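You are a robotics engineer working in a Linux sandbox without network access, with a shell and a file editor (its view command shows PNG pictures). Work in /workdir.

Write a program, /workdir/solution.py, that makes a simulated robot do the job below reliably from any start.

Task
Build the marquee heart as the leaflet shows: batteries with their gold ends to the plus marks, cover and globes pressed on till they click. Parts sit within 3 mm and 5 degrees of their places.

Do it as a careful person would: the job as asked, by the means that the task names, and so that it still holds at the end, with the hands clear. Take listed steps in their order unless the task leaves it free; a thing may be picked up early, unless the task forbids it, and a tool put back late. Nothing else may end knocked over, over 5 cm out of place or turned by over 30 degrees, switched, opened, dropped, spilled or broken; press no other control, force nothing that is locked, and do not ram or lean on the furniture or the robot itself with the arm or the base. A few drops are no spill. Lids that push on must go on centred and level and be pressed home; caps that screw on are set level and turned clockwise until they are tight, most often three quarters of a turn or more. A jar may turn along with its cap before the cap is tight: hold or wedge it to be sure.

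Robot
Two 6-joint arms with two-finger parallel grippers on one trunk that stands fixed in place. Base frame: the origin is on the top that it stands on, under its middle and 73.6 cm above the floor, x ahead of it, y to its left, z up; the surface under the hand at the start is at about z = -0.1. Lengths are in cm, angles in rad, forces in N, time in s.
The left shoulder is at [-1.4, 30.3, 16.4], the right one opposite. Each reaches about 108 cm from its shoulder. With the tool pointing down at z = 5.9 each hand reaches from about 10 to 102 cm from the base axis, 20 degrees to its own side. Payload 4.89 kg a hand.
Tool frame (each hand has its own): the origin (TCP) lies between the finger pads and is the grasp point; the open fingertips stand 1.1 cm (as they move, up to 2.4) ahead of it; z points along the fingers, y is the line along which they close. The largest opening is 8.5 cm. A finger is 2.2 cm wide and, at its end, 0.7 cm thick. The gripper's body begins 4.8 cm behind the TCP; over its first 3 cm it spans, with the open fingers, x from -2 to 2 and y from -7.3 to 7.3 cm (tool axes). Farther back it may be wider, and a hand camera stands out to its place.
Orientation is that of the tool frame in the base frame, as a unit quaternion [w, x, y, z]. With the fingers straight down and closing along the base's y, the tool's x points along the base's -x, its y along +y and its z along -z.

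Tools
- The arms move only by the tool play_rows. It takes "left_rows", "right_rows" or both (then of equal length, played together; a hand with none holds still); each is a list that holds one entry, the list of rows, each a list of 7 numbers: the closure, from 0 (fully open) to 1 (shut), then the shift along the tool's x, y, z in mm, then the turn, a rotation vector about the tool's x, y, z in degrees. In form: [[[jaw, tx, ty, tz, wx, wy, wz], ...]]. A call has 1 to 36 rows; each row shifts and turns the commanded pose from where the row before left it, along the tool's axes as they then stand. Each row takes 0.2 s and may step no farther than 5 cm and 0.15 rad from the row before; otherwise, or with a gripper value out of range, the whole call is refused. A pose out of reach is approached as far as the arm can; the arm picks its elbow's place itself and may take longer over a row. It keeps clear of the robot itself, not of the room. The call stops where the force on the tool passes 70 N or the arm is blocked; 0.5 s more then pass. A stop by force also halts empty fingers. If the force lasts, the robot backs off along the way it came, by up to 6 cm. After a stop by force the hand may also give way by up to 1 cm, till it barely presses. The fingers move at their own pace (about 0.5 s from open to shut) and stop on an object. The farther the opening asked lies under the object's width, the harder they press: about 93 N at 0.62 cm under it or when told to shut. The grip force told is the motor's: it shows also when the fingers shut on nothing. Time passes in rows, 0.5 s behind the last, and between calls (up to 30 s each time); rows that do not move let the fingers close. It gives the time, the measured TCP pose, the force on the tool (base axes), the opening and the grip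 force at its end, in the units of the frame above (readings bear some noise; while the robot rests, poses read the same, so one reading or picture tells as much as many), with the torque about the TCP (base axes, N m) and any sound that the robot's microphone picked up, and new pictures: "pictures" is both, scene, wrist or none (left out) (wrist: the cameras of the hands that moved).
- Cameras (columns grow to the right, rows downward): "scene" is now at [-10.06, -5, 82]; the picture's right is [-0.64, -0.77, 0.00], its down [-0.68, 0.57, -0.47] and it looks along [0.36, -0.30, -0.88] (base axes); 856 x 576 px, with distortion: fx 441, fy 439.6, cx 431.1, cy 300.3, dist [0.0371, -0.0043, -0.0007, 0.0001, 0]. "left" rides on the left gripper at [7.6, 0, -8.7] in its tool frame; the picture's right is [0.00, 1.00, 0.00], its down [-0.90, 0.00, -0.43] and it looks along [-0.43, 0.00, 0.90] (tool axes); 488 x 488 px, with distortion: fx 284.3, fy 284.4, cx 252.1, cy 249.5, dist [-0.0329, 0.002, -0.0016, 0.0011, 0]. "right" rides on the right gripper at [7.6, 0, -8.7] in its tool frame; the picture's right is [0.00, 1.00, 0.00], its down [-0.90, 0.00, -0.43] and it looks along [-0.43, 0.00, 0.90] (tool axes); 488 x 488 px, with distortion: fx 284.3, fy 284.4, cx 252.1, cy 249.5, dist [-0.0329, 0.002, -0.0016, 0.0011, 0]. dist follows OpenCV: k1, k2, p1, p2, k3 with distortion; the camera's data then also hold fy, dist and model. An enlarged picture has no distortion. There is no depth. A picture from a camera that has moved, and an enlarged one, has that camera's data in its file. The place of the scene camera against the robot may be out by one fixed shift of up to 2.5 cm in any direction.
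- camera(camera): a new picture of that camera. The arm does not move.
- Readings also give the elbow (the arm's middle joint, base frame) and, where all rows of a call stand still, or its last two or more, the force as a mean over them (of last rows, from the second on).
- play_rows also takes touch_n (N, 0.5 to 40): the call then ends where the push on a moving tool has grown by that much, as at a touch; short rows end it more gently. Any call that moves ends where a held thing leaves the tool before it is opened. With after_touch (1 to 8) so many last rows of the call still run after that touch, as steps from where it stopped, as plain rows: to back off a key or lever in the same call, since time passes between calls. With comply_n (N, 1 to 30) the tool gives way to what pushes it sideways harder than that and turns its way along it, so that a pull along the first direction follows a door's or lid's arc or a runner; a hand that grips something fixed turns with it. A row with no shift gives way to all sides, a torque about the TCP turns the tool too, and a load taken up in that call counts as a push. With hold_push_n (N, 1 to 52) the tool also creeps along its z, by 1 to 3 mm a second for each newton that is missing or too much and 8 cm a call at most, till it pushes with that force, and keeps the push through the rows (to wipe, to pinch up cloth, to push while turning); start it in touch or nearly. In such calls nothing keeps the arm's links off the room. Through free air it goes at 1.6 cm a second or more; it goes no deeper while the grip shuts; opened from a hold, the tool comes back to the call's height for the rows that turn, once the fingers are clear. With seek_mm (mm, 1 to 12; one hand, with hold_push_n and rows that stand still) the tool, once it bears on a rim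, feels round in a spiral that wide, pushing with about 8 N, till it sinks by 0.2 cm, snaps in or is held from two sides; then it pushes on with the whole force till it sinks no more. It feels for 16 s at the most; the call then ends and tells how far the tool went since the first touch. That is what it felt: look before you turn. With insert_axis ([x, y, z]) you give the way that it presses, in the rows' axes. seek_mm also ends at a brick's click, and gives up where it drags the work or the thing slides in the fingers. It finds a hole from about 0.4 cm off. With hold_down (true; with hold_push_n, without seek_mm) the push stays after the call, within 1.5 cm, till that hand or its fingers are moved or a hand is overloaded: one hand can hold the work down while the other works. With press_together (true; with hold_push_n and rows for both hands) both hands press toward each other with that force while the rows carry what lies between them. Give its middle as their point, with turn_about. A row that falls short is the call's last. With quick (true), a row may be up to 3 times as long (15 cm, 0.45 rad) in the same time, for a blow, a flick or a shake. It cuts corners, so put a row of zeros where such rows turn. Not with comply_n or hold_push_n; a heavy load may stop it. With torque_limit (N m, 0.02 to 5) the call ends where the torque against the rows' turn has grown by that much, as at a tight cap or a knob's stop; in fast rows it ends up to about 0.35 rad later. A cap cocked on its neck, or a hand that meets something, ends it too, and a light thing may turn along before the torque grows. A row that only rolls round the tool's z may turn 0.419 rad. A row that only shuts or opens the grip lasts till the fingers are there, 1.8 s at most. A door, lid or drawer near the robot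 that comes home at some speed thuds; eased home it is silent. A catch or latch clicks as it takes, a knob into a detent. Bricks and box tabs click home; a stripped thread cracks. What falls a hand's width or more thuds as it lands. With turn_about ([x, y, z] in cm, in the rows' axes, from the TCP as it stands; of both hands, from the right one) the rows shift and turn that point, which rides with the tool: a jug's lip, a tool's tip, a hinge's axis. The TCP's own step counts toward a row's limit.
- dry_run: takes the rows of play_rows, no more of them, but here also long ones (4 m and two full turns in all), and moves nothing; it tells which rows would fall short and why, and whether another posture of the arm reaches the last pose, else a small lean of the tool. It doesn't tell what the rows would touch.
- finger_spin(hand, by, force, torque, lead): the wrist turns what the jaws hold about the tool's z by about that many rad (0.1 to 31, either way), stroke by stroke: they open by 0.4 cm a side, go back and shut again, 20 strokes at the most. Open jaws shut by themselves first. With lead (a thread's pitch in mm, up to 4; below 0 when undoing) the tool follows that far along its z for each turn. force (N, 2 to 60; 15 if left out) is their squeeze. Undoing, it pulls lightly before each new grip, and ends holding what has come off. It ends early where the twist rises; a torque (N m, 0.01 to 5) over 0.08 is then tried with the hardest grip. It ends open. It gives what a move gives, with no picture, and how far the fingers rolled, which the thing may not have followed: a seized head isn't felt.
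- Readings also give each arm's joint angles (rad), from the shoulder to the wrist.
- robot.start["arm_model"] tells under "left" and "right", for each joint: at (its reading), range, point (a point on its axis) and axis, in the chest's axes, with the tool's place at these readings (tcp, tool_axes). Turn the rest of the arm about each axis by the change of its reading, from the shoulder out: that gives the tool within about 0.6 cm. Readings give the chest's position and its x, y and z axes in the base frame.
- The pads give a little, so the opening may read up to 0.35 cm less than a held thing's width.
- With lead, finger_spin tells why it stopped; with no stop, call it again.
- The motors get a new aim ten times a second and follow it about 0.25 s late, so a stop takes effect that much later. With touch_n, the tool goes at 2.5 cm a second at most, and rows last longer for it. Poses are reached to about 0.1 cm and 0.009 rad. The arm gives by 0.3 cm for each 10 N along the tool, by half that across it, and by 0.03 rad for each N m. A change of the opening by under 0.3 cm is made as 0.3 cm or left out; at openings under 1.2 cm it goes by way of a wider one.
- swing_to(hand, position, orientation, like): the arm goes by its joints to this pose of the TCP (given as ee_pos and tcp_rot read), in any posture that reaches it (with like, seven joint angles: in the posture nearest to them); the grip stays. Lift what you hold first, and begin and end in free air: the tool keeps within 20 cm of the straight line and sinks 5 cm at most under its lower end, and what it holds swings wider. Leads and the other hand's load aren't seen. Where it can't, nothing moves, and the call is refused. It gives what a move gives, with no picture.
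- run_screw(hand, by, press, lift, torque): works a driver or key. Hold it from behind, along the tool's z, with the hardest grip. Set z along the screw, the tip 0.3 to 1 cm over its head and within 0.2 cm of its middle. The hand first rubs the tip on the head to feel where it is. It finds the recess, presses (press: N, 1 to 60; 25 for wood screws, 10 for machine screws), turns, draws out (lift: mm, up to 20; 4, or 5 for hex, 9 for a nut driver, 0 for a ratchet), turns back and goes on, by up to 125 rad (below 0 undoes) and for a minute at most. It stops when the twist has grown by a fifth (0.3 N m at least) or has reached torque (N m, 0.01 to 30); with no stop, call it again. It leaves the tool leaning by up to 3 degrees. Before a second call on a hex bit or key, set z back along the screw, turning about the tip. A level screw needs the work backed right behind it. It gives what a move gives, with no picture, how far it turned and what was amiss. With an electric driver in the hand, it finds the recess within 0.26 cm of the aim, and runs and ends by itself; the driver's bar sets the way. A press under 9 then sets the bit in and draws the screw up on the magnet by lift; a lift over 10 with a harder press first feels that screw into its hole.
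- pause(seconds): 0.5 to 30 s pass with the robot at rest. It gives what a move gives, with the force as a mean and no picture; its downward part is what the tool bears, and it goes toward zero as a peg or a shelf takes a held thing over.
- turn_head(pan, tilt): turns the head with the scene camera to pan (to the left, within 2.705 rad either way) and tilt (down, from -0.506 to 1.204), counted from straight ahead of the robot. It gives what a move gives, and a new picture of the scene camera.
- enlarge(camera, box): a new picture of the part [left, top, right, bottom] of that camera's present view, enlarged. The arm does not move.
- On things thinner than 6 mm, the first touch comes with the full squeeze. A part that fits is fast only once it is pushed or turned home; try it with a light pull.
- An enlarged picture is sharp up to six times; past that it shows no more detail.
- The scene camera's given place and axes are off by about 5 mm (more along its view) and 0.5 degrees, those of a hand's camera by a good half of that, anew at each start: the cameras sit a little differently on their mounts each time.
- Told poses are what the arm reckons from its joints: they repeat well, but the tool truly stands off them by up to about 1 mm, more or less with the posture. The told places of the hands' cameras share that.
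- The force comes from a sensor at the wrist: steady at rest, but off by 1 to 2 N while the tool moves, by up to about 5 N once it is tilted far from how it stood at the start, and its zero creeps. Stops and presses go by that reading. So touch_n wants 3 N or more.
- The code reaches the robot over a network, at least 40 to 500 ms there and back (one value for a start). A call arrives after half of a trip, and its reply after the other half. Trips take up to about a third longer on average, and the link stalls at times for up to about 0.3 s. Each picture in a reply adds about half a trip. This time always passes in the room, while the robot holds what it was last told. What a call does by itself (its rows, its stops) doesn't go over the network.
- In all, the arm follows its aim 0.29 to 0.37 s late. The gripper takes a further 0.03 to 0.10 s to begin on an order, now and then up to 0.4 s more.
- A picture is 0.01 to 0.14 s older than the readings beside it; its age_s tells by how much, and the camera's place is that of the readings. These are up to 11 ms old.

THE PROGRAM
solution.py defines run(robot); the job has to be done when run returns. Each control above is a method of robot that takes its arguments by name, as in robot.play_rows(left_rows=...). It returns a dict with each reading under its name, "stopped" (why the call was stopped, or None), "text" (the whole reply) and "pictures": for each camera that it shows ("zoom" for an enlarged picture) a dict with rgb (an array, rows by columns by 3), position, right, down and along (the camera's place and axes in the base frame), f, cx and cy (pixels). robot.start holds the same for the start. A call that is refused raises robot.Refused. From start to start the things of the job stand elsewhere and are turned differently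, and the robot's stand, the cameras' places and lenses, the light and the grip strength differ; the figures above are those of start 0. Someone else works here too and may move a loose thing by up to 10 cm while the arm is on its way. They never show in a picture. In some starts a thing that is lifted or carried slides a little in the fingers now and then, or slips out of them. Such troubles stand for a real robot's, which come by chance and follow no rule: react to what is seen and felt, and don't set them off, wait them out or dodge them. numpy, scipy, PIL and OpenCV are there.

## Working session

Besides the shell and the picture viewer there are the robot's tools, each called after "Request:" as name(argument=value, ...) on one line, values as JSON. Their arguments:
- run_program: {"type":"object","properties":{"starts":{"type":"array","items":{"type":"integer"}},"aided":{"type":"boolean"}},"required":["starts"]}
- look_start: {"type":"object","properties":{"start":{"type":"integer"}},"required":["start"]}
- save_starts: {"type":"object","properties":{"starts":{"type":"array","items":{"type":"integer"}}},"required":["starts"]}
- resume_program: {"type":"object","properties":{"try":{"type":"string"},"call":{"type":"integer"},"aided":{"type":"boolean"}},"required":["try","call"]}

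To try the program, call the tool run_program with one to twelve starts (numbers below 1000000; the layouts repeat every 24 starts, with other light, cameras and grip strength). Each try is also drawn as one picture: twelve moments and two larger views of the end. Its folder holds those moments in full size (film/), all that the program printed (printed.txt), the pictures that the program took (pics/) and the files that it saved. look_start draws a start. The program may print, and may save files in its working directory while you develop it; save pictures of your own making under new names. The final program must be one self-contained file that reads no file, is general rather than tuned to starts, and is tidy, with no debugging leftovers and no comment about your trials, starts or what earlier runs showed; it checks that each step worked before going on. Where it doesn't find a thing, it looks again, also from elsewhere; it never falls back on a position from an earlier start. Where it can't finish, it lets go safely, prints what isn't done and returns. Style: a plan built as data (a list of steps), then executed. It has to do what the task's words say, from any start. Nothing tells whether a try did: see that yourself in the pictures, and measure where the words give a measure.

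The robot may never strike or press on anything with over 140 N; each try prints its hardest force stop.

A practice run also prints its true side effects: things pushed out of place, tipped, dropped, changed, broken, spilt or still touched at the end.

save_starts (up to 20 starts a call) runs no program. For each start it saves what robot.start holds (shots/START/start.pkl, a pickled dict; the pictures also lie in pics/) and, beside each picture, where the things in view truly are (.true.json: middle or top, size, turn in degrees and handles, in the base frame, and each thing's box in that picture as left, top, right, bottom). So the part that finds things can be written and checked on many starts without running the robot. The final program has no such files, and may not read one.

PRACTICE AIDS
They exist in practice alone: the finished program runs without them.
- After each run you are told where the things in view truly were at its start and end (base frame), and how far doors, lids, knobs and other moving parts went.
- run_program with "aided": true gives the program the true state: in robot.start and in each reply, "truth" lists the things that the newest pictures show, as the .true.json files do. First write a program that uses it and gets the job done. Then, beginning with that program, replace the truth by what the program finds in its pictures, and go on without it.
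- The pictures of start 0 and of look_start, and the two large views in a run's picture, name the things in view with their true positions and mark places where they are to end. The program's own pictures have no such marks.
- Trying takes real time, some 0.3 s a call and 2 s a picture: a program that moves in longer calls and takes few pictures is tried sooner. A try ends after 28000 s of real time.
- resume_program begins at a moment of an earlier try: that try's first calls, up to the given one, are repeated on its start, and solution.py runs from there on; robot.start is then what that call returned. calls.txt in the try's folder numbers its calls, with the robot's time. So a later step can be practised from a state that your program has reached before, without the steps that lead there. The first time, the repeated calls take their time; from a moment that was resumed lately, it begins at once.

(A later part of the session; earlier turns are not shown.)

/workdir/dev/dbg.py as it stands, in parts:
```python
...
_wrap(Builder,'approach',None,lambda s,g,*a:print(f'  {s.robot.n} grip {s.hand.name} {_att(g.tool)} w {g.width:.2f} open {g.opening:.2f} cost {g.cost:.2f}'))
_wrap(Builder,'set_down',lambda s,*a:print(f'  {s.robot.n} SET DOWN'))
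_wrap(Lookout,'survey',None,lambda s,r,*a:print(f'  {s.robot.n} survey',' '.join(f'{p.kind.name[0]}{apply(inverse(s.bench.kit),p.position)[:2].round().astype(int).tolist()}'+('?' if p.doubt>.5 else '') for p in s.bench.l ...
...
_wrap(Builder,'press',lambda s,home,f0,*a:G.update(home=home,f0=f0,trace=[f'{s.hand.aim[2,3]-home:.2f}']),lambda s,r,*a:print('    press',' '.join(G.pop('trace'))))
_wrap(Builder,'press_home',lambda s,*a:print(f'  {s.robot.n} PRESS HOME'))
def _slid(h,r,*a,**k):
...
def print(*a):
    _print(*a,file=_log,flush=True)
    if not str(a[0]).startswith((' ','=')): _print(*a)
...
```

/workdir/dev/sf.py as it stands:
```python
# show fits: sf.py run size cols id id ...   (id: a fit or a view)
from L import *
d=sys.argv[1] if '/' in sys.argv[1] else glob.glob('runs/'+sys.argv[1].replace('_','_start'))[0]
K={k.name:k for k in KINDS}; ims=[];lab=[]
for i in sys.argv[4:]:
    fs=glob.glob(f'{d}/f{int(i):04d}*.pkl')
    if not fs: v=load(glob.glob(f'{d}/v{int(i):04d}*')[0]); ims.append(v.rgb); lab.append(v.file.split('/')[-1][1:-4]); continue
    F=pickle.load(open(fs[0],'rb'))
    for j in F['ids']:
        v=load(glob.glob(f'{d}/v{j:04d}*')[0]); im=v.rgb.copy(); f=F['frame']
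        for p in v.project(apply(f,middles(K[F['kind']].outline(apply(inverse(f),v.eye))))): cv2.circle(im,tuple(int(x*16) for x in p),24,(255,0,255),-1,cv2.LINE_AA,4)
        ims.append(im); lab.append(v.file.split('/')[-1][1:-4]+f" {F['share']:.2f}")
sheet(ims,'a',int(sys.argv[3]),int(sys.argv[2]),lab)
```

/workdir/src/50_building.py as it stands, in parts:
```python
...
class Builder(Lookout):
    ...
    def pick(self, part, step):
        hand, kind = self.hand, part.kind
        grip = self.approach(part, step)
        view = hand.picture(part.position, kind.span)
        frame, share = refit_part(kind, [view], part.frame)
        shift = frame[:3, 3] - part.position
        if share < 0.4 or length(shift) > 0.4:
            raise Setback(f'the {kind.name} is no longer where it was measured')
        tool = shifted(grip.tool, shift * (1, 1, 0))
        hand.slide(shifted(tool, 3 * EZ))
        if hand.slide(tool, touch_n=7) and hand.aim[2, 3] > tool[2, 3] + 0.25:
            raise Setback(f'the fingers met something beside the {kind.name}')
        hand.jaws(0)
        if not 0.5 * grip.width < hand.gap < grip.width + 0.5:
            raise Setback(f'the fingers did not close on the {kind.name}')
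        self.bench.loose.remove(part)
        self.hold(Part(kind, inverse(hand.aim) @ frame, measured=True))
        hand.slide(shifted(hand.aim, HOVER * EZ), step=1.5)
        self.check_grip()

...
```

View /workdir/runs/013_start3/film.png

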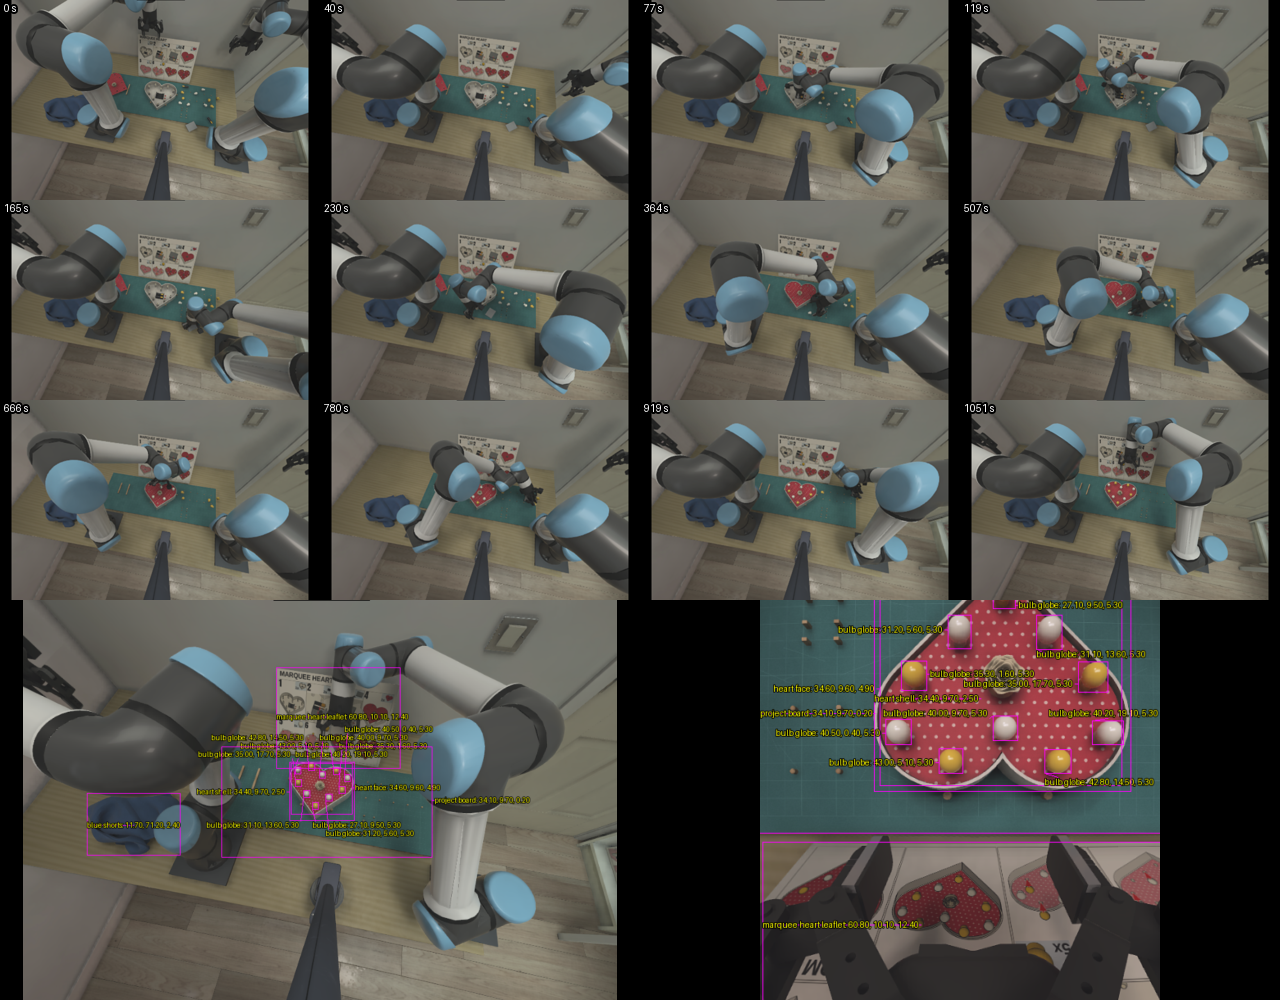

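```bash
cd /workdir && cat > dev/sm.py <<'E'
# summary of logs: sm.py 013 [verbose]
import sys,glob,re,numpy as np
for d in sorted(glob.glob('runs/'+sys.argv[1].replace('_','_start')+('*' if '_' not in sys.argv[1] else '')),key=lambda d:int(d.split('start')[1])):
    out=[];step='';n=0;sd=0;ph=[];snaps=0;F=0;worst=0;end='NO END'
    for l in open(d+'/log.txt'):
        l=l.rstrip()
        if l.startswith('=='): w=l.split(' call')[0].split(); step=''.join(x[0] for x in w[1:] if x!='the'); continue
        m=re.match(r'\s+(\d+) (\w+) ([a-z ]+) ([\d.]+) at \[(.*)\] moved \[(.*)\] ([\d.]+)deg',l)
        if m:
            mv=np.linalg.norm(np.array(m[6].split(),float)); sh=float(m[4]); a=float(m[7]); who=m[2]
            if who=='inspect': worst=max(worst,mv)
            if sh<.55 or (who in('check_grip','pick') and (mv>.15 or a>(12 if 'globe' in m[3] else 2))) or (who=='inspect' and mv>.13): out.append(f'{step}:{who[:7]}#{m[1]}({sh:.2f},{mv:.2f},{a:.0f}d)')
        elif ' insert ' in l: n=0; ins=l.split()[0]
        elif l.startswith('    touch'):
            n+=1
            if n==2: out.append('')
            if n>=2: out[-1]=f'{step}:touch*{n}#{ins}'
        elif 'SET DOWN' in l: sd+=1
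        elif 'PRESS HOME' in l: ph.append(step)
        elif l.startswith('    press'): F=max([F]+[int(x) for x in re.findall(r'/(\d+)N',l)])
        elif l.endswith("['heard: snap']"): snaps+=1
        elif l.startswith('END'): end=l[4:]
        elif '[call' in l: out.append(f'\n     {step}:'+l.strip()[:170]) if 'dry_run' not in l else (out.append('dry') if out[-1:]!=['dry'] else 0)
        elif ' shell ' in l and l.startswith(' '):
            if float(l.split()[3])<.65: out.append(f'{step}:shell#{l.split()[0]}({l.split()[3]})')
        elif not l.startswith(' '): out.append('\n     !'+l[:150])
    print(d.split('start')[1],f'(L{int(d.split("start")[1])%24})',end,f'last {step} snaps {snaps} setdown {sd} home {",".join(ph)} F {F} worst {worst:.2f} |',' '.join(out)[:int(sys.argv[2]) if len(sys.argv)>2 else 900])
E
python3 dev/sm.py 013; python3 dev/sf.py 013_3 370 4 129 131 233 235
```

```text
0 (L0) calls 638 t 944 cpu 53 last yg5 snaps 13 setdown 4 home b2,c F 54 worst 0.19 | c:inspect#149(0.94,0.19,1d) c:inspect#171(0.93,0.13,1d) yg2:check_g#439(0.96,0.19,36d) dry yg2:touch*2#466 yg3:touch*2#500 yg5:touch*5#611
3 (L3) calls 836 t 1050 cpu 60 last yg5 snaps 13 setdown 7 home b2,wg1,wg2,wg4,wg5,yg1 F 43 worst 0.38 | b2:inspect#94(0.54,0.38,0d) c:check_g#131(0.90,0.28,7d) c:touch*11#132 
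     !the cover: the cover does not go into its seat c:inspect#203(0.85,0.16,1d) f:check_g#235(0.72,0.05,4d) wg1:inspect#300(0.96,0.17,1d) wg2:inspect#357(0.99,0.14,0d) wg4:touch*3#449 yg1:inspect#595(0.99,0.18,0d) yg2:touch*3#635 yg4:check_g#737(0.89,0.23,9d)
```

View /workdir/pics/a.png

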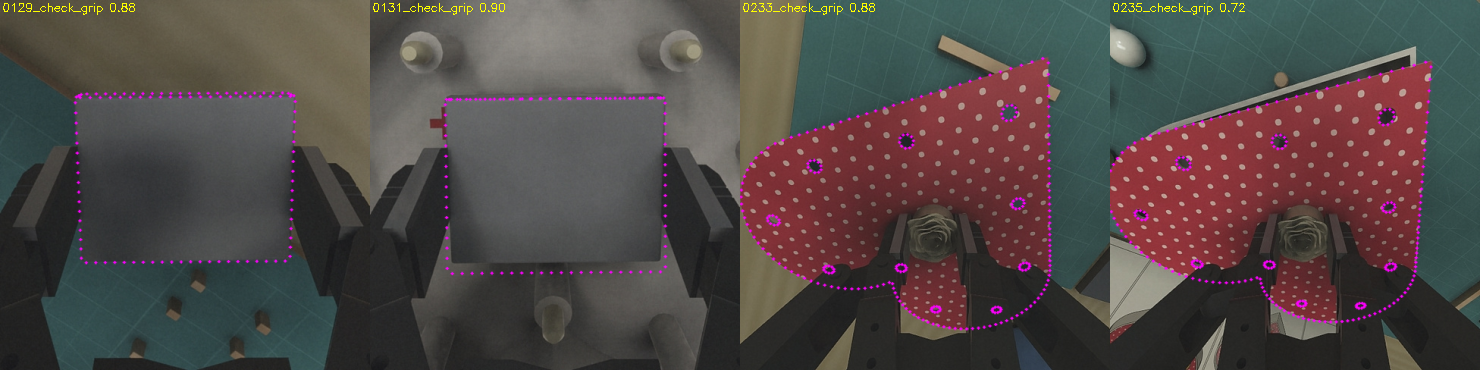

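```bash
cd /workdir && sed -n '/== yellow globe 2/,/== yellow globe 4/p;/== yellow globe 5/,$p' runs/013_start0/log.txt | cut -c1-170; echo; sed -n '/== white globe 1/,/== white globe 5/p' runs/013_start3/log.txt | grep -v 'study\|pick' | cut -c1-130
```

```text
== yellow globe 2 call 424 t 620 cpu 35
  428 study yellow globe 0.85 at [  6.73 -16.05   1.11] moved [0.   0.   0.01] 35.5deg tilt 50
  433 grip right yaw 5 lean 35 roll 0 w 2.10 open 3.30 cost 0.27
  434 pick yellow globe 0.76 at [  6.68 -16.05   1.11] moved [-0.04 -0.   -0.01] 4.3deg tilt 53
  439 check_grip yellow globe 0.96 at [-0.48 -0.01  2.03] moved [-0.07 -0.01  0.18] 35.7deg tilt 88
  439 SET DOWN
  449 study yellow globe 0.99 at [ -3.95 -34.95   1.  ] moved [-0.    0.01  0.  ] 11.6deg tilt 90
   [call 453 dry_run] ["right hand would fall short: row 25 (row 25: the arm would meet the robot's body; short by 0.8 cm and 0.0 rad; another posture of the arm reaches 
  456 grip right yaw 116 lean 45 roll 0 w 2.10 open 3.30 cost 0.78
  457 pick yellow globe 1.00 at [ -3.93 -35.02   1.01] moved [ 0.01 -0.07  0.01] 1.6deg tilt 88
  462 check_grip yellow globe 1.00 at [-0.44  0.    1.83] moved [0.02 0.   0.02] 0.3deg tilt 88
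  465 check_grip yellow globe 0.96 at [-0.43  0.    1.83] moved [ 0. -0.  0.] 0.7deg tilt 1
  466 insert yaw -126 lean -44 roll 0 gap 2.0
    touch True [0.   0.   0.57]
    touch True [-0.07 -0.1   0.19]
   [call 473 play_rows] ['heard: snap']
    press 0.19 0.15/8N 0.02/12N 0.03/5N
  479 inspect yellow globe 1.00 at [ 0.05 -8.03  5.42] moved [ 0.    0.01 -0.01] 0.8deg tilt 1
== yellow globe 3 call 483 t 705 cpu 40
  486 study yellow globe 0.91 at [-11.97 -34.04   0.94] moved [-0.  0. -0.] 6.2deg tilt 90
  490 grip right yaw -76 lean 50 roll 0 w 2.10 open 3.30 cost 0.70
  491 pick yellow globe 1.00 at [-12.   -34.     0.95] moved [-0.03  0.04  0.01] 0.8deg tilt 89
  496 check_grip yellow globe 0.96 at [-0.42  0.    1.83] moved [0.04 0.   0.02] 0.9deg tilt 90
  499 check_grip yellow globe 1.00 at [-0.42  0.    1.84] moved [0. 0. 0.] 0.2deg tilt 0
  500 insert yaw 109 lean -40 roll -0 gap 2.05
    touch True [0.   0.   0.58]
   [call 505 play_rows] ['heard: snap']
    touch True [-0.04  0.11  0.01]
    press 0.01 -0.01/4N -0.02/12N -0.01/1N
  515 follow_shell shell 0.99 [ 32.29 -47.     0.75] moved [ 0.05 -0.03 -0.  ] [ 0.    0.   -0.03]
  514 inspect yellow globe 0.99 at [0.03 8.03 5.45] moved [-0.02 -0.01  0.02] 0.1deg tilt 0
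== yellow globe 4 call 519 t 757 cpu 42
== yellow globe 5 call 573 t 853 cpu 48
  576 study yellow globe 1.00 at [ 13.48 -40.58   1.01] moved [-0.    0.    0.01] 20.6deg tilt 90
  581 grip right yaw -43 lean 45 roll 0 w 2.10 open 3.30 cost 0.78
  582 pick yellow globe 1.00 at [ 13.45 -40.51   1.02] moved [-0.03  0.07  0.02] 1.5deg tilt 88
  587 check_grip yellow globe 1.00 at [-0.48  0.    1.8 ] moved [-0.02  0.   -0.01] 0.5deg tilt 89
  587 SET DOWN
  597 study yellow globe 1.00 at [ -3.89 -30.96   0.92] moved [-0.  0.  0.] 5.7deg tilt 90
  601 grip right yaw -60 lean 50 roll 0 w 2.10 open 3.30 cost 0.70
  602 pick yellow globe 1.00 at [ -3.91 -30.93   0.93] moved [-0.02  0.03  0.01] 0.6deg tilt 89
  607 check_grip yellow globe 1.00 at [-0.44 -0.    1.83] moved [ 0.02 -0.    0.01] 0.5deg tilt 90
  610 check_grip yellow globe 0.93 at [-0.45 -0.    1.83] moved [-0.  0.  0.] 0.2deg tilt 1
  611 insert yaw -64 lean -39 roll 1 gap 2.05
    touch True [0.   0.   0.57]
    touch True [ 0.05 -0.11  0.56]
    touch True [-0.05  0.11  0.57]
    touch True [0.11 0.05 0.6 ]
    touch True [-0.11 -0.05  0.12]
   [call 627 play_rows] ['heard: snap']
    press 0.12 0.10/6N -0.01/8N -0.00/3N
  634 follow_shell shell 0.95 [ 32.26 -46.85   0.75] moved [-0.02  0.18 -0.  ] [ 0.   -0.    0.15]
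  633 inspect yellow globe 0.93 at [7.75 4.75 5.44] moved [0.   0.01 0.01] 0.3deg tilt 0
END calls 638 t 944 cpu 53

== white globe 1 call 251 t 332 cpu 17
  258 grip left yaw 80 lean 35 roll 0 w 2.10 open 3.30 cost 2.00
  264 check_grip white globe 1.00 at [-0.38  0.02  1.85] moved [0.03 0.02 0.02] 1.1deg tilt 88
  264 SET DOWN
  279 grip left yaw -68 lean 50 roll 0 w 2.10 open 3.30 cost 0.70
  285 check_grip white globe 1.00 at [-0.48  0.02  1.82] moved [-0.01  0.02 -0.01] 0.5deg tilt 91
  287 check_grip white globe 0.93 at [-0.49  0.03  1.82] moved [-0.01  0.01 -0.  ] 0.8deg tilt 1
  288 insert yaw -130 lean -40 roll -0 gap 2.04
    touch True [0.   0.   0.29]
    press 0.29 0.12/2N 0.10/9N 0.09/16N 0.08/23N 0.11/3N
  301 follow_shell shell 0.98 [35.04  9.76  0.13] moved [-0.06 -0.04  0.  ] [ 0.    0.   -0.15]
  300 inspect white globe 0.96 at [-3.94 -4.    5.6 ] moved [0.03 0.01 0.17] 0.6deg tilt 1
  305 PRESS HOME
   [call 316 play_rows] ['heard: snap']
    press 0.03 0.03/5N 0.01/11N 0.01/17N -0.00/21N -0.02/26N -0.04/34N -0.09/36N -0.13/43N -0.05/4N
  322 follow_shell shell 0.99 [35.1   9.77  0.13] moved [ 0.06  0.01 -0.  ] [-0.  -0.   0.1]
  321 inspect white globe 0.99 at [-3.95 -4.03  5.42] moved [ 0.02 -0.02 -0.01] 0.6deg tilt 0
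== white globe 2 call 325 t 423 cpu 22
  335 grip left yaw -51 lean 50 roll 0 w 2.10 open 3.30 cost 0.70
  341 check_grip white globe 0.97 at [-0.48  0.02  1.83] moved [0.   0.02 0.  ] 0.4deg tilt 90
  343 check_grip white globe 0.97 at [-0.48  0.04  1.83] moved [-0.    0.01 -0.  ] 0.2deg tilt 1
  344 insert yaw 119 lean -40 roll -0 gap 2.04
    touch True [0.   0.   0.14]
    press 0.14 0.13/7N 0.11/14N 0.09/20N 0.09/26N 0.13/4N
  357 inspect white globe 0.99 at [-3.95  4.03  5.57] moved [0.02 0.02 0.14] 0.4deg tilt 0
  362 PRESS HOME
   [call 370 play_rows] ['heard: snap']
    press 0.05 0.04/5N 0.02/11N 0.02/16N -0.01/21N -0.11/25N -0.07/3N
  375 inspect white globe 0.94 at [-3.98  4.04  5.44] moved [-0.01  0.03  0.01] 0.9deg tilt 1
== white globe 3 call 379 t 481 cpu 25
  388 grip left yaw -66 lean 45 roll 0 w 2.10 open 3.30 cost 1.89
  394 check_grip white globe 1.00 at [-0.5   0.02  1.81] moved [-0.03  0.02 -0.02] 2.0deg tilt 92
  394 SET DOWN
  408 grip left yaw -68 lean 50 roll 0 w 2.10 open 3.30 cost 0.70
  414 check_grip white globe 1.00 at [-0.49  0.02  1.81] moved [-0.02  0.02 -0.01] 0.6deg tilt 91
  416 check_grip white globe 0.96 at [-0.5   0.03  1.81] moved [-0.01  0.01 -0.  ] 1.0deg tilt 1
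  417 insert yaw -5 lean -40 roll 0 gap 2.04
    touch True [0.   0.   0.11]
   [call 423 play_rows] ['heard: snap']
    press 0.11 0.11/5N 0.09/10N 0.08/15N -0.01/19N 0.01/0N
  430 follow_shell shell 0.99 [35.15  9.76  0.13] moved [ 0.02 -0.03 -0.  ] [-0.   -0.   -0.03]
  429 inspect white globe 0.99 at [4.85 0.02 5.4 ] moved [ 0.    0.02 -0.03] 0.4deg tilt 1
== white globe 4 call 433 t 547 cpu 31
  440 grip left yaw 94 lean 50 roll 0 w 2.10 open 3.30 cost 0.70
  446 check_grip white globe 1.00 at [-0.47  0.02  1.82] moved [-0.    0.02 -0.  ] 0.7deg tilt 90
  448 check_grip white globe 1.00 at [-0.48  0.03  1.81] moved [-0.01  0.01 -0.  ] 0.6deg tilt 1
  449 insert yaw -77 lean -40 roll -1 gap 2.04
    touch True [0.   0.   0.62]
    touch True [ 0.03 -0.12  0.75]
    touch True [-0.03  0.12  0.1 ]
    press 0.10 0.09/6N 0.08/11N 0.07/16N 0.06/21N 0.04/27N 0.11/4N
  468 inspect white globe 0.94 at [ 5.18 -9.34  5.54] moved [-0.01  0.01  0.11] 0.4deg tilt 1
  472 PRESS HOME
   [call 481 play_rows] ['heard: snap']
    press 0.04 0.02/5N 0.01/10N 0.00/14N -0.01/19N -0.03/24N -0.11/28N -0.08/1N
  486 inspect white globe 0.99 at [ 5.2  -9.36  5.42] moved [ 0.01 -0.01 -0.01] 0.5deg tilt 0
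== white globe 5 call 490 t 615 cpu 33
```

```bash
cd /workdir; ls; wc -l src/*; cat src/10_geometry.py src/15_view.py src/17_chart.py
```

```text
bak
dev
pics
runs
shots
solution.py
src
start0
tab.py
  135 src/10_geometry.py
  195 src/15_view.py
   37 src/17_chart.py
  347 src/20_arm.py
  276 src/25_kit.py
  149 src/30_bench.py
  178 src/40_looking.py
  314 src/50_building.py
   27 src/60_plan.py
 1658 total
"""Builds the marquee heart: batteries, cover, face, white globes, yellow globes.

Lengths are in cm, angles in rad and forces in N. Poses are 4 x 4 matrices in the
robot's base frame. The kit's frame lies on the board under the middle of the battery
box, with x toward the heart's notch and z up.
"""
from dataclasses import dataclass
from functools import cached_property
from itertools import islice, product

import cv2
import numpy as np
from scipy import ndimage
from scipy.optimize import least_squares
from scipy.spatial.transform import Rotation

DEG = np.pi / 180
EX, EY, EZ = np.eye(3)
NO_BALLS = np.zeros((0, 4))


class Setback(Exception):
    """A step did not go as planned; it may be tried again."""


class OutOfReach(Setback):
    """The working hand cannot get at something."""


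# ---------------------------------------------------------------- geometry

def unit(v):
    v = np.asarray(v, float)
    return v / np.maximum(np.linalg.norm(v, axis=-1, keepdims=True), 1e-12)


def length(v):
    return np.linalg.norm(v, axis=-1)


def wrap(angle):
    return (angle + np.pi) % (2 * np.pi) - np.pi


def heading(v):
    return np.arctan2(v[1], v[0])


def level(yaw):
    return np.array([np.cos(yaw), np.sin(yaw), 0.0])


def between(a, b):
    return np.arccos(np.clip(unit(a) @ unit(b), -1, 1))


def turn(vector):
    return cv2.Rodrigues(np.array(vector, float))[0]


def turn_vector(rotation):
    return Rotation.from_matrix(rotation).as_rotvec()


def swing(a, b):
    """The smallest rotation that takes direction a to direction b."""
    axis = np.cross(a, b)
    if length(axis) < 1e-9:
        axis = np.cross(a, EX if abs(a[0]) < 0.9 else EY)
    return turn(unit(axis) * between(a, b))


def pose(position=(0, 0, 0), rotation=np.eye(3)):
    result = np.eye(4)
    result[:3, :3], result[:3, 3] = rotation, position
    return result


def inverse(frame):
    return pose(-frame[:3, :3].T @ frame[:3, 3], frame[:3, :3].T)


def apply(frame, points):
    return np.asarray(points, float) @ frame[:3, :3].T + frame[:3, 3]


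def shifted(frame, by):
    return pose(frame[:3, 3] + by, frame[:3, :3])


def nudged(frame, twist):
    """The frame, shifted and turned along its own axes."""
    return frame @ pose(twist[:3], turn(twist[3:6]))


def pinned(rotation, local, target):
    """The pose with this rotation that has its local point at the target."""
    return pose(np.asarray(target) - rotation @ np.asarray(local), rotation)


def blend(a, b, share):
    rotation = a[:3, :3] @ turn(share * turn_vector(a[:3, :3].T @ b[:3, :3]))
    return pose(a[:3, 3] + share * (b[:3, 3] - a[:3, 3]), rotation)


def attitude(yaw, lean=0.0, roll=0.0):
    """Tool axes with the fingers down; a positive lean raises the camera's side."""
    return turn(yaw * EZ) @ np.diag([-1.0, 1, -1]) @ turn(lean * EY) @ turn(roll * EX)


def ring(radius, z=0.0, count=24):
    a = np.arange(count) * 2 * np.pi / count
    return np.c_[radius * np.cos(a), radius * np.sin(a), np.full(count, z)]


def grid(*axes):
    return np.stack(np.meshgrid(*axes, indexing='ij'), -1).reshape(-1, len(axes)).astype(float)


def balls(points, radius):
    points = np.atleast_2d(points)
    return np.c_[points, np.full(len(points), radius)]



def carried(frame, body):
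    """A set of balls, given in the frame's axes, in the axes that the frame is given in."""
    return np.c_[apply(frame, body[:, :3]), body[:, 3]]


def all_round(count):
    """Directions spread evenly over the sphere."""
    z, angle = 1 - (2 * np.arange(count) + 1) / count, np.arange(count) * np.pi * (3 - np.sqrt(5))
    return np.c_[np.sqrt(1 - z * z) * np.cos(angle), np.sqrt(1 - z * z) * np.sin(angle), z]

# ---------------------------------------------------------------- pictures

TONE_WEIGHTS = np.array([1.0, 1.5, 1.5])


def camera_pose(data):
    axes = Rotation.from_matrix(np.c_[data['right'], data['down'], data['along']]).as_matrix()
    return pose(data['position'], axes)


class View:
    """A picture together with the camera that took it."""

    def __init__(self, data, frame):
        self.rgb, self.frame = data['rgb'], frame
        self.focal = np.array([data['f'], data.get('fy', data['f'])])
        self.middle = np.array([data['cx'], data['cy']])
        self.distortion = np.array(data.get('dist', np.zeros(5)), float)
        self.tool, self.gap, self.white = None, FULL_GAP, None

    @property
    def eye(self):
        return self.frame[:3, 3]

    def scale(self, point):
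        """Pixels per cm at that point."""
        return self.focal[0] / max((np.asarray(point) - self.eye) @ self.frame[:3, 2], 1.0)

    def project(self, points):
        local = (np.asarray(points, float) - self.eye) @ self.frame[:3, :3]
        x, y = np.moveaxis(np.clip(local[..., :2] / np.maximum(local[..., 2:], 1e-3), -2, 2), -1, 0)
        k1, k2, p1, p2, k3 = self.distortion
        r2 = x * x + y * y
        radial = 1 + r2 * (k1 + r2 * (k2 + r2 * k3))
        bent = np.stack([x * radial + 2 * p1 * x * y + p2 * (r2 + 2 * x * x),
                         y * radial + 2 * p2 * x * y + p1 * (r2 + 2 * y * y)], -1)
        return bent * self.focal + self.middle

    def rays(self, pixels):
        flat = (np.asarray(pixels, float).reshape(-1, 1, 2) - self.middle) / self.focal
        flat = cv2.undistortPoints(flat, np.eye(3), self.distortion)[:, 0]
        rays = unit(np.c_[flat, np.ones(len(flat))] @ self.frame[:3, :3].T)
        return rays.reshape(np.shape(pixels)[:-1] + (3,))

    def on_level(self, pixels, z):
        rays = self.rays(pixels)
        return self.eye + rays * (z - self.eye[2]) / np.minimum(rays[..., 2:], -1e-3)

    def contains(self, pixels, border=2):
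        return ((pixels >= border) & (pixels < np.array(self.rgb.shape[1::-1]) - 1 - border)).all(-1)

    def shows(self, points, border=2):
        """Which points lie in the picture and are not hidden by the hand's own fingers."""
        points = np.asarray(points, float)
        seen = self.contains(self.project(points), border)
        if self.tool is not None:
            boxes = gripper_boxes(self.gap)[:5] + np.array([[-0.05], [0.05]])
            for side in ((1, 1, 1), (1, -1, 1)):
                eye, local = apply(inverse(self.tool), self.eye) * side, apply(inverse(self.tool), points) * side
                for box in boxes:
                    seen &= ~behind_box(eye, local, *box)
        return seen

    @cached_property
    def tones(self):
        """Log brightness, redness (against green) and yellowness (green against blue) of each pixel."""
        r, g, b = np.moveaxis(np.log(cv2.GaussianBlur(self.rgb.astype(np.float32), (0, 0), 0.9) + 10), -1, 0)
        return np.dstack([(r + 2 * g + b) / 4, r - g, g - b])

    def sample(self, pixels, image=None):
        image = self.tones if image is None else image
        flat = np.asarray(pixels, np.float32).reshape(-1, 2)
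        padded = np.resize(flat, (len(flat) // 256 + 1, 256, 2))
        values = cv2.remap(image, padded, None, cv2.INTER_LINEAR, borderMode=cv2.BORDER_REPLICATE)
        return values.reshape((-1,) + image.shape[2:])[:len(flat)].reshape(np.shape(pixels)[:-1] + image.shape[2:])


def behind_box(eye, points, low, high):
    """Which of the sight lines from the eye to the points pass through the box."""
    span = points - eye
    span = np.where(np.abs(span) < 1e-9, 1e-9, span)
    a, b = (low - eye) / span, (high - eye) / span
    return np.maximum(np.minimum(a, b).max(-1), 0) < np.minimum(np.maximum(a, b).min(-1), 1)


# ---------------------------------------------------------------- fitting outlines to pictures

def strokes(corners, shade=0, step=0.3, closed=True):
    """Cuts a polygon into rows of start, end and shade (1: lighter inside, -1: darker, 0: either)."""
    corners = np.asarray(corners, float)
    rows = []
    for a, b in zip(corners, np.roll(corners, -1, 0)[:len(corners) if closed else -1]):
        cuts = np.linspace(a, b, max(1, round(length(b - a) / step)) + 1)
        rows.append(np.c_[cuts[:-1], cuts[1:], np.full(len(cuts) - 1, shade)])
    return np.vstack(rows)


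def middles(lines):
    return (lines[:, :3] + lines[:, 3:6]) / 2


def flattened(points, eye):
    """The points as an eye that looks at the origin sees them."""
    local = (points - eye) @ swing(EZ, unit(-eye))
    return (100 * local[:, :2] / local[:, 2:]).astype(np.float32)


def silhouette(corners, eye):
    return corners[cv2.convexHull(flattened(corners, eye), returnPoints=False)[:, 0]]


def find_edges(view, frame, lines, reach):
    """Looks across each stroke for an edge within reach (cm) of where the frame puts it."""
    world = apply(frame, middles(lines))
    scale = view.scale(world.mean(0))
    steps = max(3, int(np.ceil(reach * scale)))
    lines = lines[view.shows(world, min(steps, 8))]
    if not len(lines):
        return None
    a, b = view.project(apply(frame, lines[:, :3])), view.project(apply(frame, lines[:, 3:6]))
    normal = unit(b - a) @ np.array([[0.0, 1], [-1, 0]])
    offsets = np.arange(-steps - 3, steps + 4)
    along = a[:, None] + np.array([0.2, 0.5, 0.8])[:, None] * (b - a)[:, None]
    profile = view.sample(along[:, :, None] + offsets[:, None] * normal[:, None, None]).mean(1)
    slope = ndimage.gaussian_filter1d(profile, 1.0, axis=1, order=1)[:, 2:-2]
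    offsets, shade = offsets[2:-2], lines[:, 6:]
    strength = np.where(shade == 0, length(slope * TONE_WEIGHTS), -shade * slope[..., 0])
    inner = strength[:, 1:-1]
    peaks = np.where((inner >= strength[:, :-2]) & (inner >= strength[:, 2:]), inner, 0)
    best = 1 + np.argmax(peaks * (1 - 0.5 * (offsets[1:-1] / steps) ** 2), axis=1)
    left, top, right = (strength[np.arange(len(lines)), best + k] for k in (-1, 0, 1))
    offset = offsets[best] + np.clip(0.5 * (right - left) / np.maximum(2 * top - left - right, 1e-6), -0.5, 0.5)
    found = (top > 0.012) & (top >= left) & (top >= right)
    return Edges(view, middles(lines), (a + b) / 2 + offset[:, None] * normal, normal / scale, found)


@dataclass
class Edges:
    """Points of a model's outline, and where one view shows them."""
    view: View
    points: np.ndarray
    pixels: np.ndarray
    normals: np.ndarray
    found: np.ndarray

    def errors(self, frame):
        return ((self.view.project(apply(frame, self.points)) - self.pixels) * self.normals).sum(1)


def fit_outline(views, outline, frame, reaches, spread=(1, 1, 1, 0.5, 0.5, 0.5), calibrate=False):
    """Moves a model's frame till its outline lies on the edges in the views.

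    outline(eye) gives the strokes as seen from a point in the model's axes, and spread how
    far the first frame may be out. With calibrate, the camera's place on the hand is fitted
    too and the views are corrected. Returns the frame and the share of the outline found.
    """
    first, cameras = frame, [view.frame for view in views]
    spread = np.r_[spread, (0.4, 0.4, 0.4, 0.006, 0.006, 0.006) if calibrate else ()]
    x, share = np.zeros(len(spread)), 0.0

    def errors(x, edges):
        if calibrate:
            for view, camera in zip(views, cameras):
                view.frame = nudged(camera, x[6:])
        return np.concatenate([e.errors(nudged(first, x)) for e in edges])

    for reach in reaches:
        edges = [find_edges(view, frame, outline(apply(inverse(frame), view.eye)), reach) for view in views]
        edges = [e for e in edges if e is not None]
        if not edges:
            return frame, 0.0
        found = np.concatenate([e.found for e in edges])
        base = errors(x, edges)
        slopes = np.array([errors(x + 1e-4 * step, edges) - base for step in np.eye(len(x))]).T / 1e-4
        move = np.zeros(len(x))
        for width in reach * np.array([1, 0.5, 0.3, 0.2, 0.2]):
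            weight = found / (1 + ((base + slopes @ move) / width) ** 2) ** 2 / 0.05 ** 2
            move = -np.linalg.solve((slopes.T * weight) @ slopes + np.diag(spread ** -2.0),
                                    (slopes.T * weight) @ base + x / spread ** 2)
        x = x + move
        frame = nudged(first, x)
        tolerance = np.maximum(0.03, 0.9 * np.concatenate([length(e.normals) for e in edges]))
        share = float(np.sum(found & (np.abs(errors(x, edges)) < tolerance)) / max(len(found), 12))
    return frame, share



def edge_score(view, frame, lines, reach=0.15):
    """How well the strokes part unlike tones: their length, counted for them or against them."""
    lines = lines[view.shows(apply(frame, middles(lines)))]
    a, b = view.project(apply(frame, lines[:, :3])), view.project(apply(frame, lines[:, 3:6]))
    across = reach * view.scale(frame[:3, 3]) * unit(b - a) @ np.array([[0.0, 1], [-1, 0]])
    contrast = length((view.sample((a + b) / 2 + across) - view.sample((a + b) / 2 - across)) * (0.5, 2, 2))
    return float(np.mean(np.tanh(contrast / 0.4))) if len(lines) else 0.0

# ---------------------------------------------------------------- searching pictures

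class Chart:
    """A view laid flat on a level, in which shapes are looked for by the run of their edges."""

    def __init__(self, view, z, cell):
        self.z, self.cell = z, cell
        rows, columns = view.rgb.shape[:2]
        corners = view.on_level(grid((0, columns), (0, rows)), z)[:, :2]
        reach = 1.15 * (view.eye[2] - z)
        self.low, high = np.clip([corners.min(0), corners.max(0)], view.eye[:2] - reach, view.eye[:2] + reach)
        xs, ys = (np.arange(a, b + cell, cell) for a, b in zip(self.low, high))
        blur = 0.4 * cell * view.focal[0] / (view.eye[2] - z)
        tones = view.sample(view.project(grid(xs, ys, [z])), cv2.GaussianBlur(view.tones, (0, 0), blur))
        tones = tones.reshape(len(xs), len(ys), 3) * TONE_WEIGHTS
        gx, gy = (ndimage.gaussian_filter(tones, (0.8, 0.8, 0), order) for order in ((1, 0, 0), (0, 1, 0)))
        power = (gx * gx + gy * gy).sum(-1, keepdims=True) + 0.03 ** 2
        self.grain = np.dstack([(gx * gx - gy * gy).sum(-1), (2 * gx * gy).sum(-1)]) / power

    def matches(self, lines, yaws, least):
        """Frames at which the strokes lie on edges, with their scores from 0 to 1, the best first."""
        half = int(length(middles(lines)[:, :2]).max() / self.cell) + 2
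        scores = []
        for yaw in yaws:
            rotation = turn(yaw * EZ)
            cells = np.round((middles(lines) @ rotation.T)[:, :2] / self.cell).astype(int) + half
            angle = 2 * (heading((lines[:, 3:6] - lines[:, :3]).T) + yaw + np.pi / 2)
            kernel = np.zeros((2 * half + 1, 2 * half + 1, 2), np.float32)
            np.add.at(kernel, tuple(cells.T), np.c_[np.cos(angle), np.sin(angle)] / len(lines))
            scores.append(sum(cv2.filter2D(self.grain[..., k].astype(np.float32), -1, kernel[..., k],
                                           borderType=cv2.BORDER_CONSTANT) for k in (0, 1)))
        best, which = np.max(scores, 0), np.argmax(scores, 0)
        peaks = np.argwhere((best > least) & (best == ndimage.maximum_filter(best, 7)))
        found = [(pose((*(self.low + self.cell * peak), self.z), turn(yaws[which[tuple(peak)]] * EZ)),
                  float(best[tuple(peak)])) for peak in peaks]
        return sorted(found, key=lambda match: -match[1])[:60]
```

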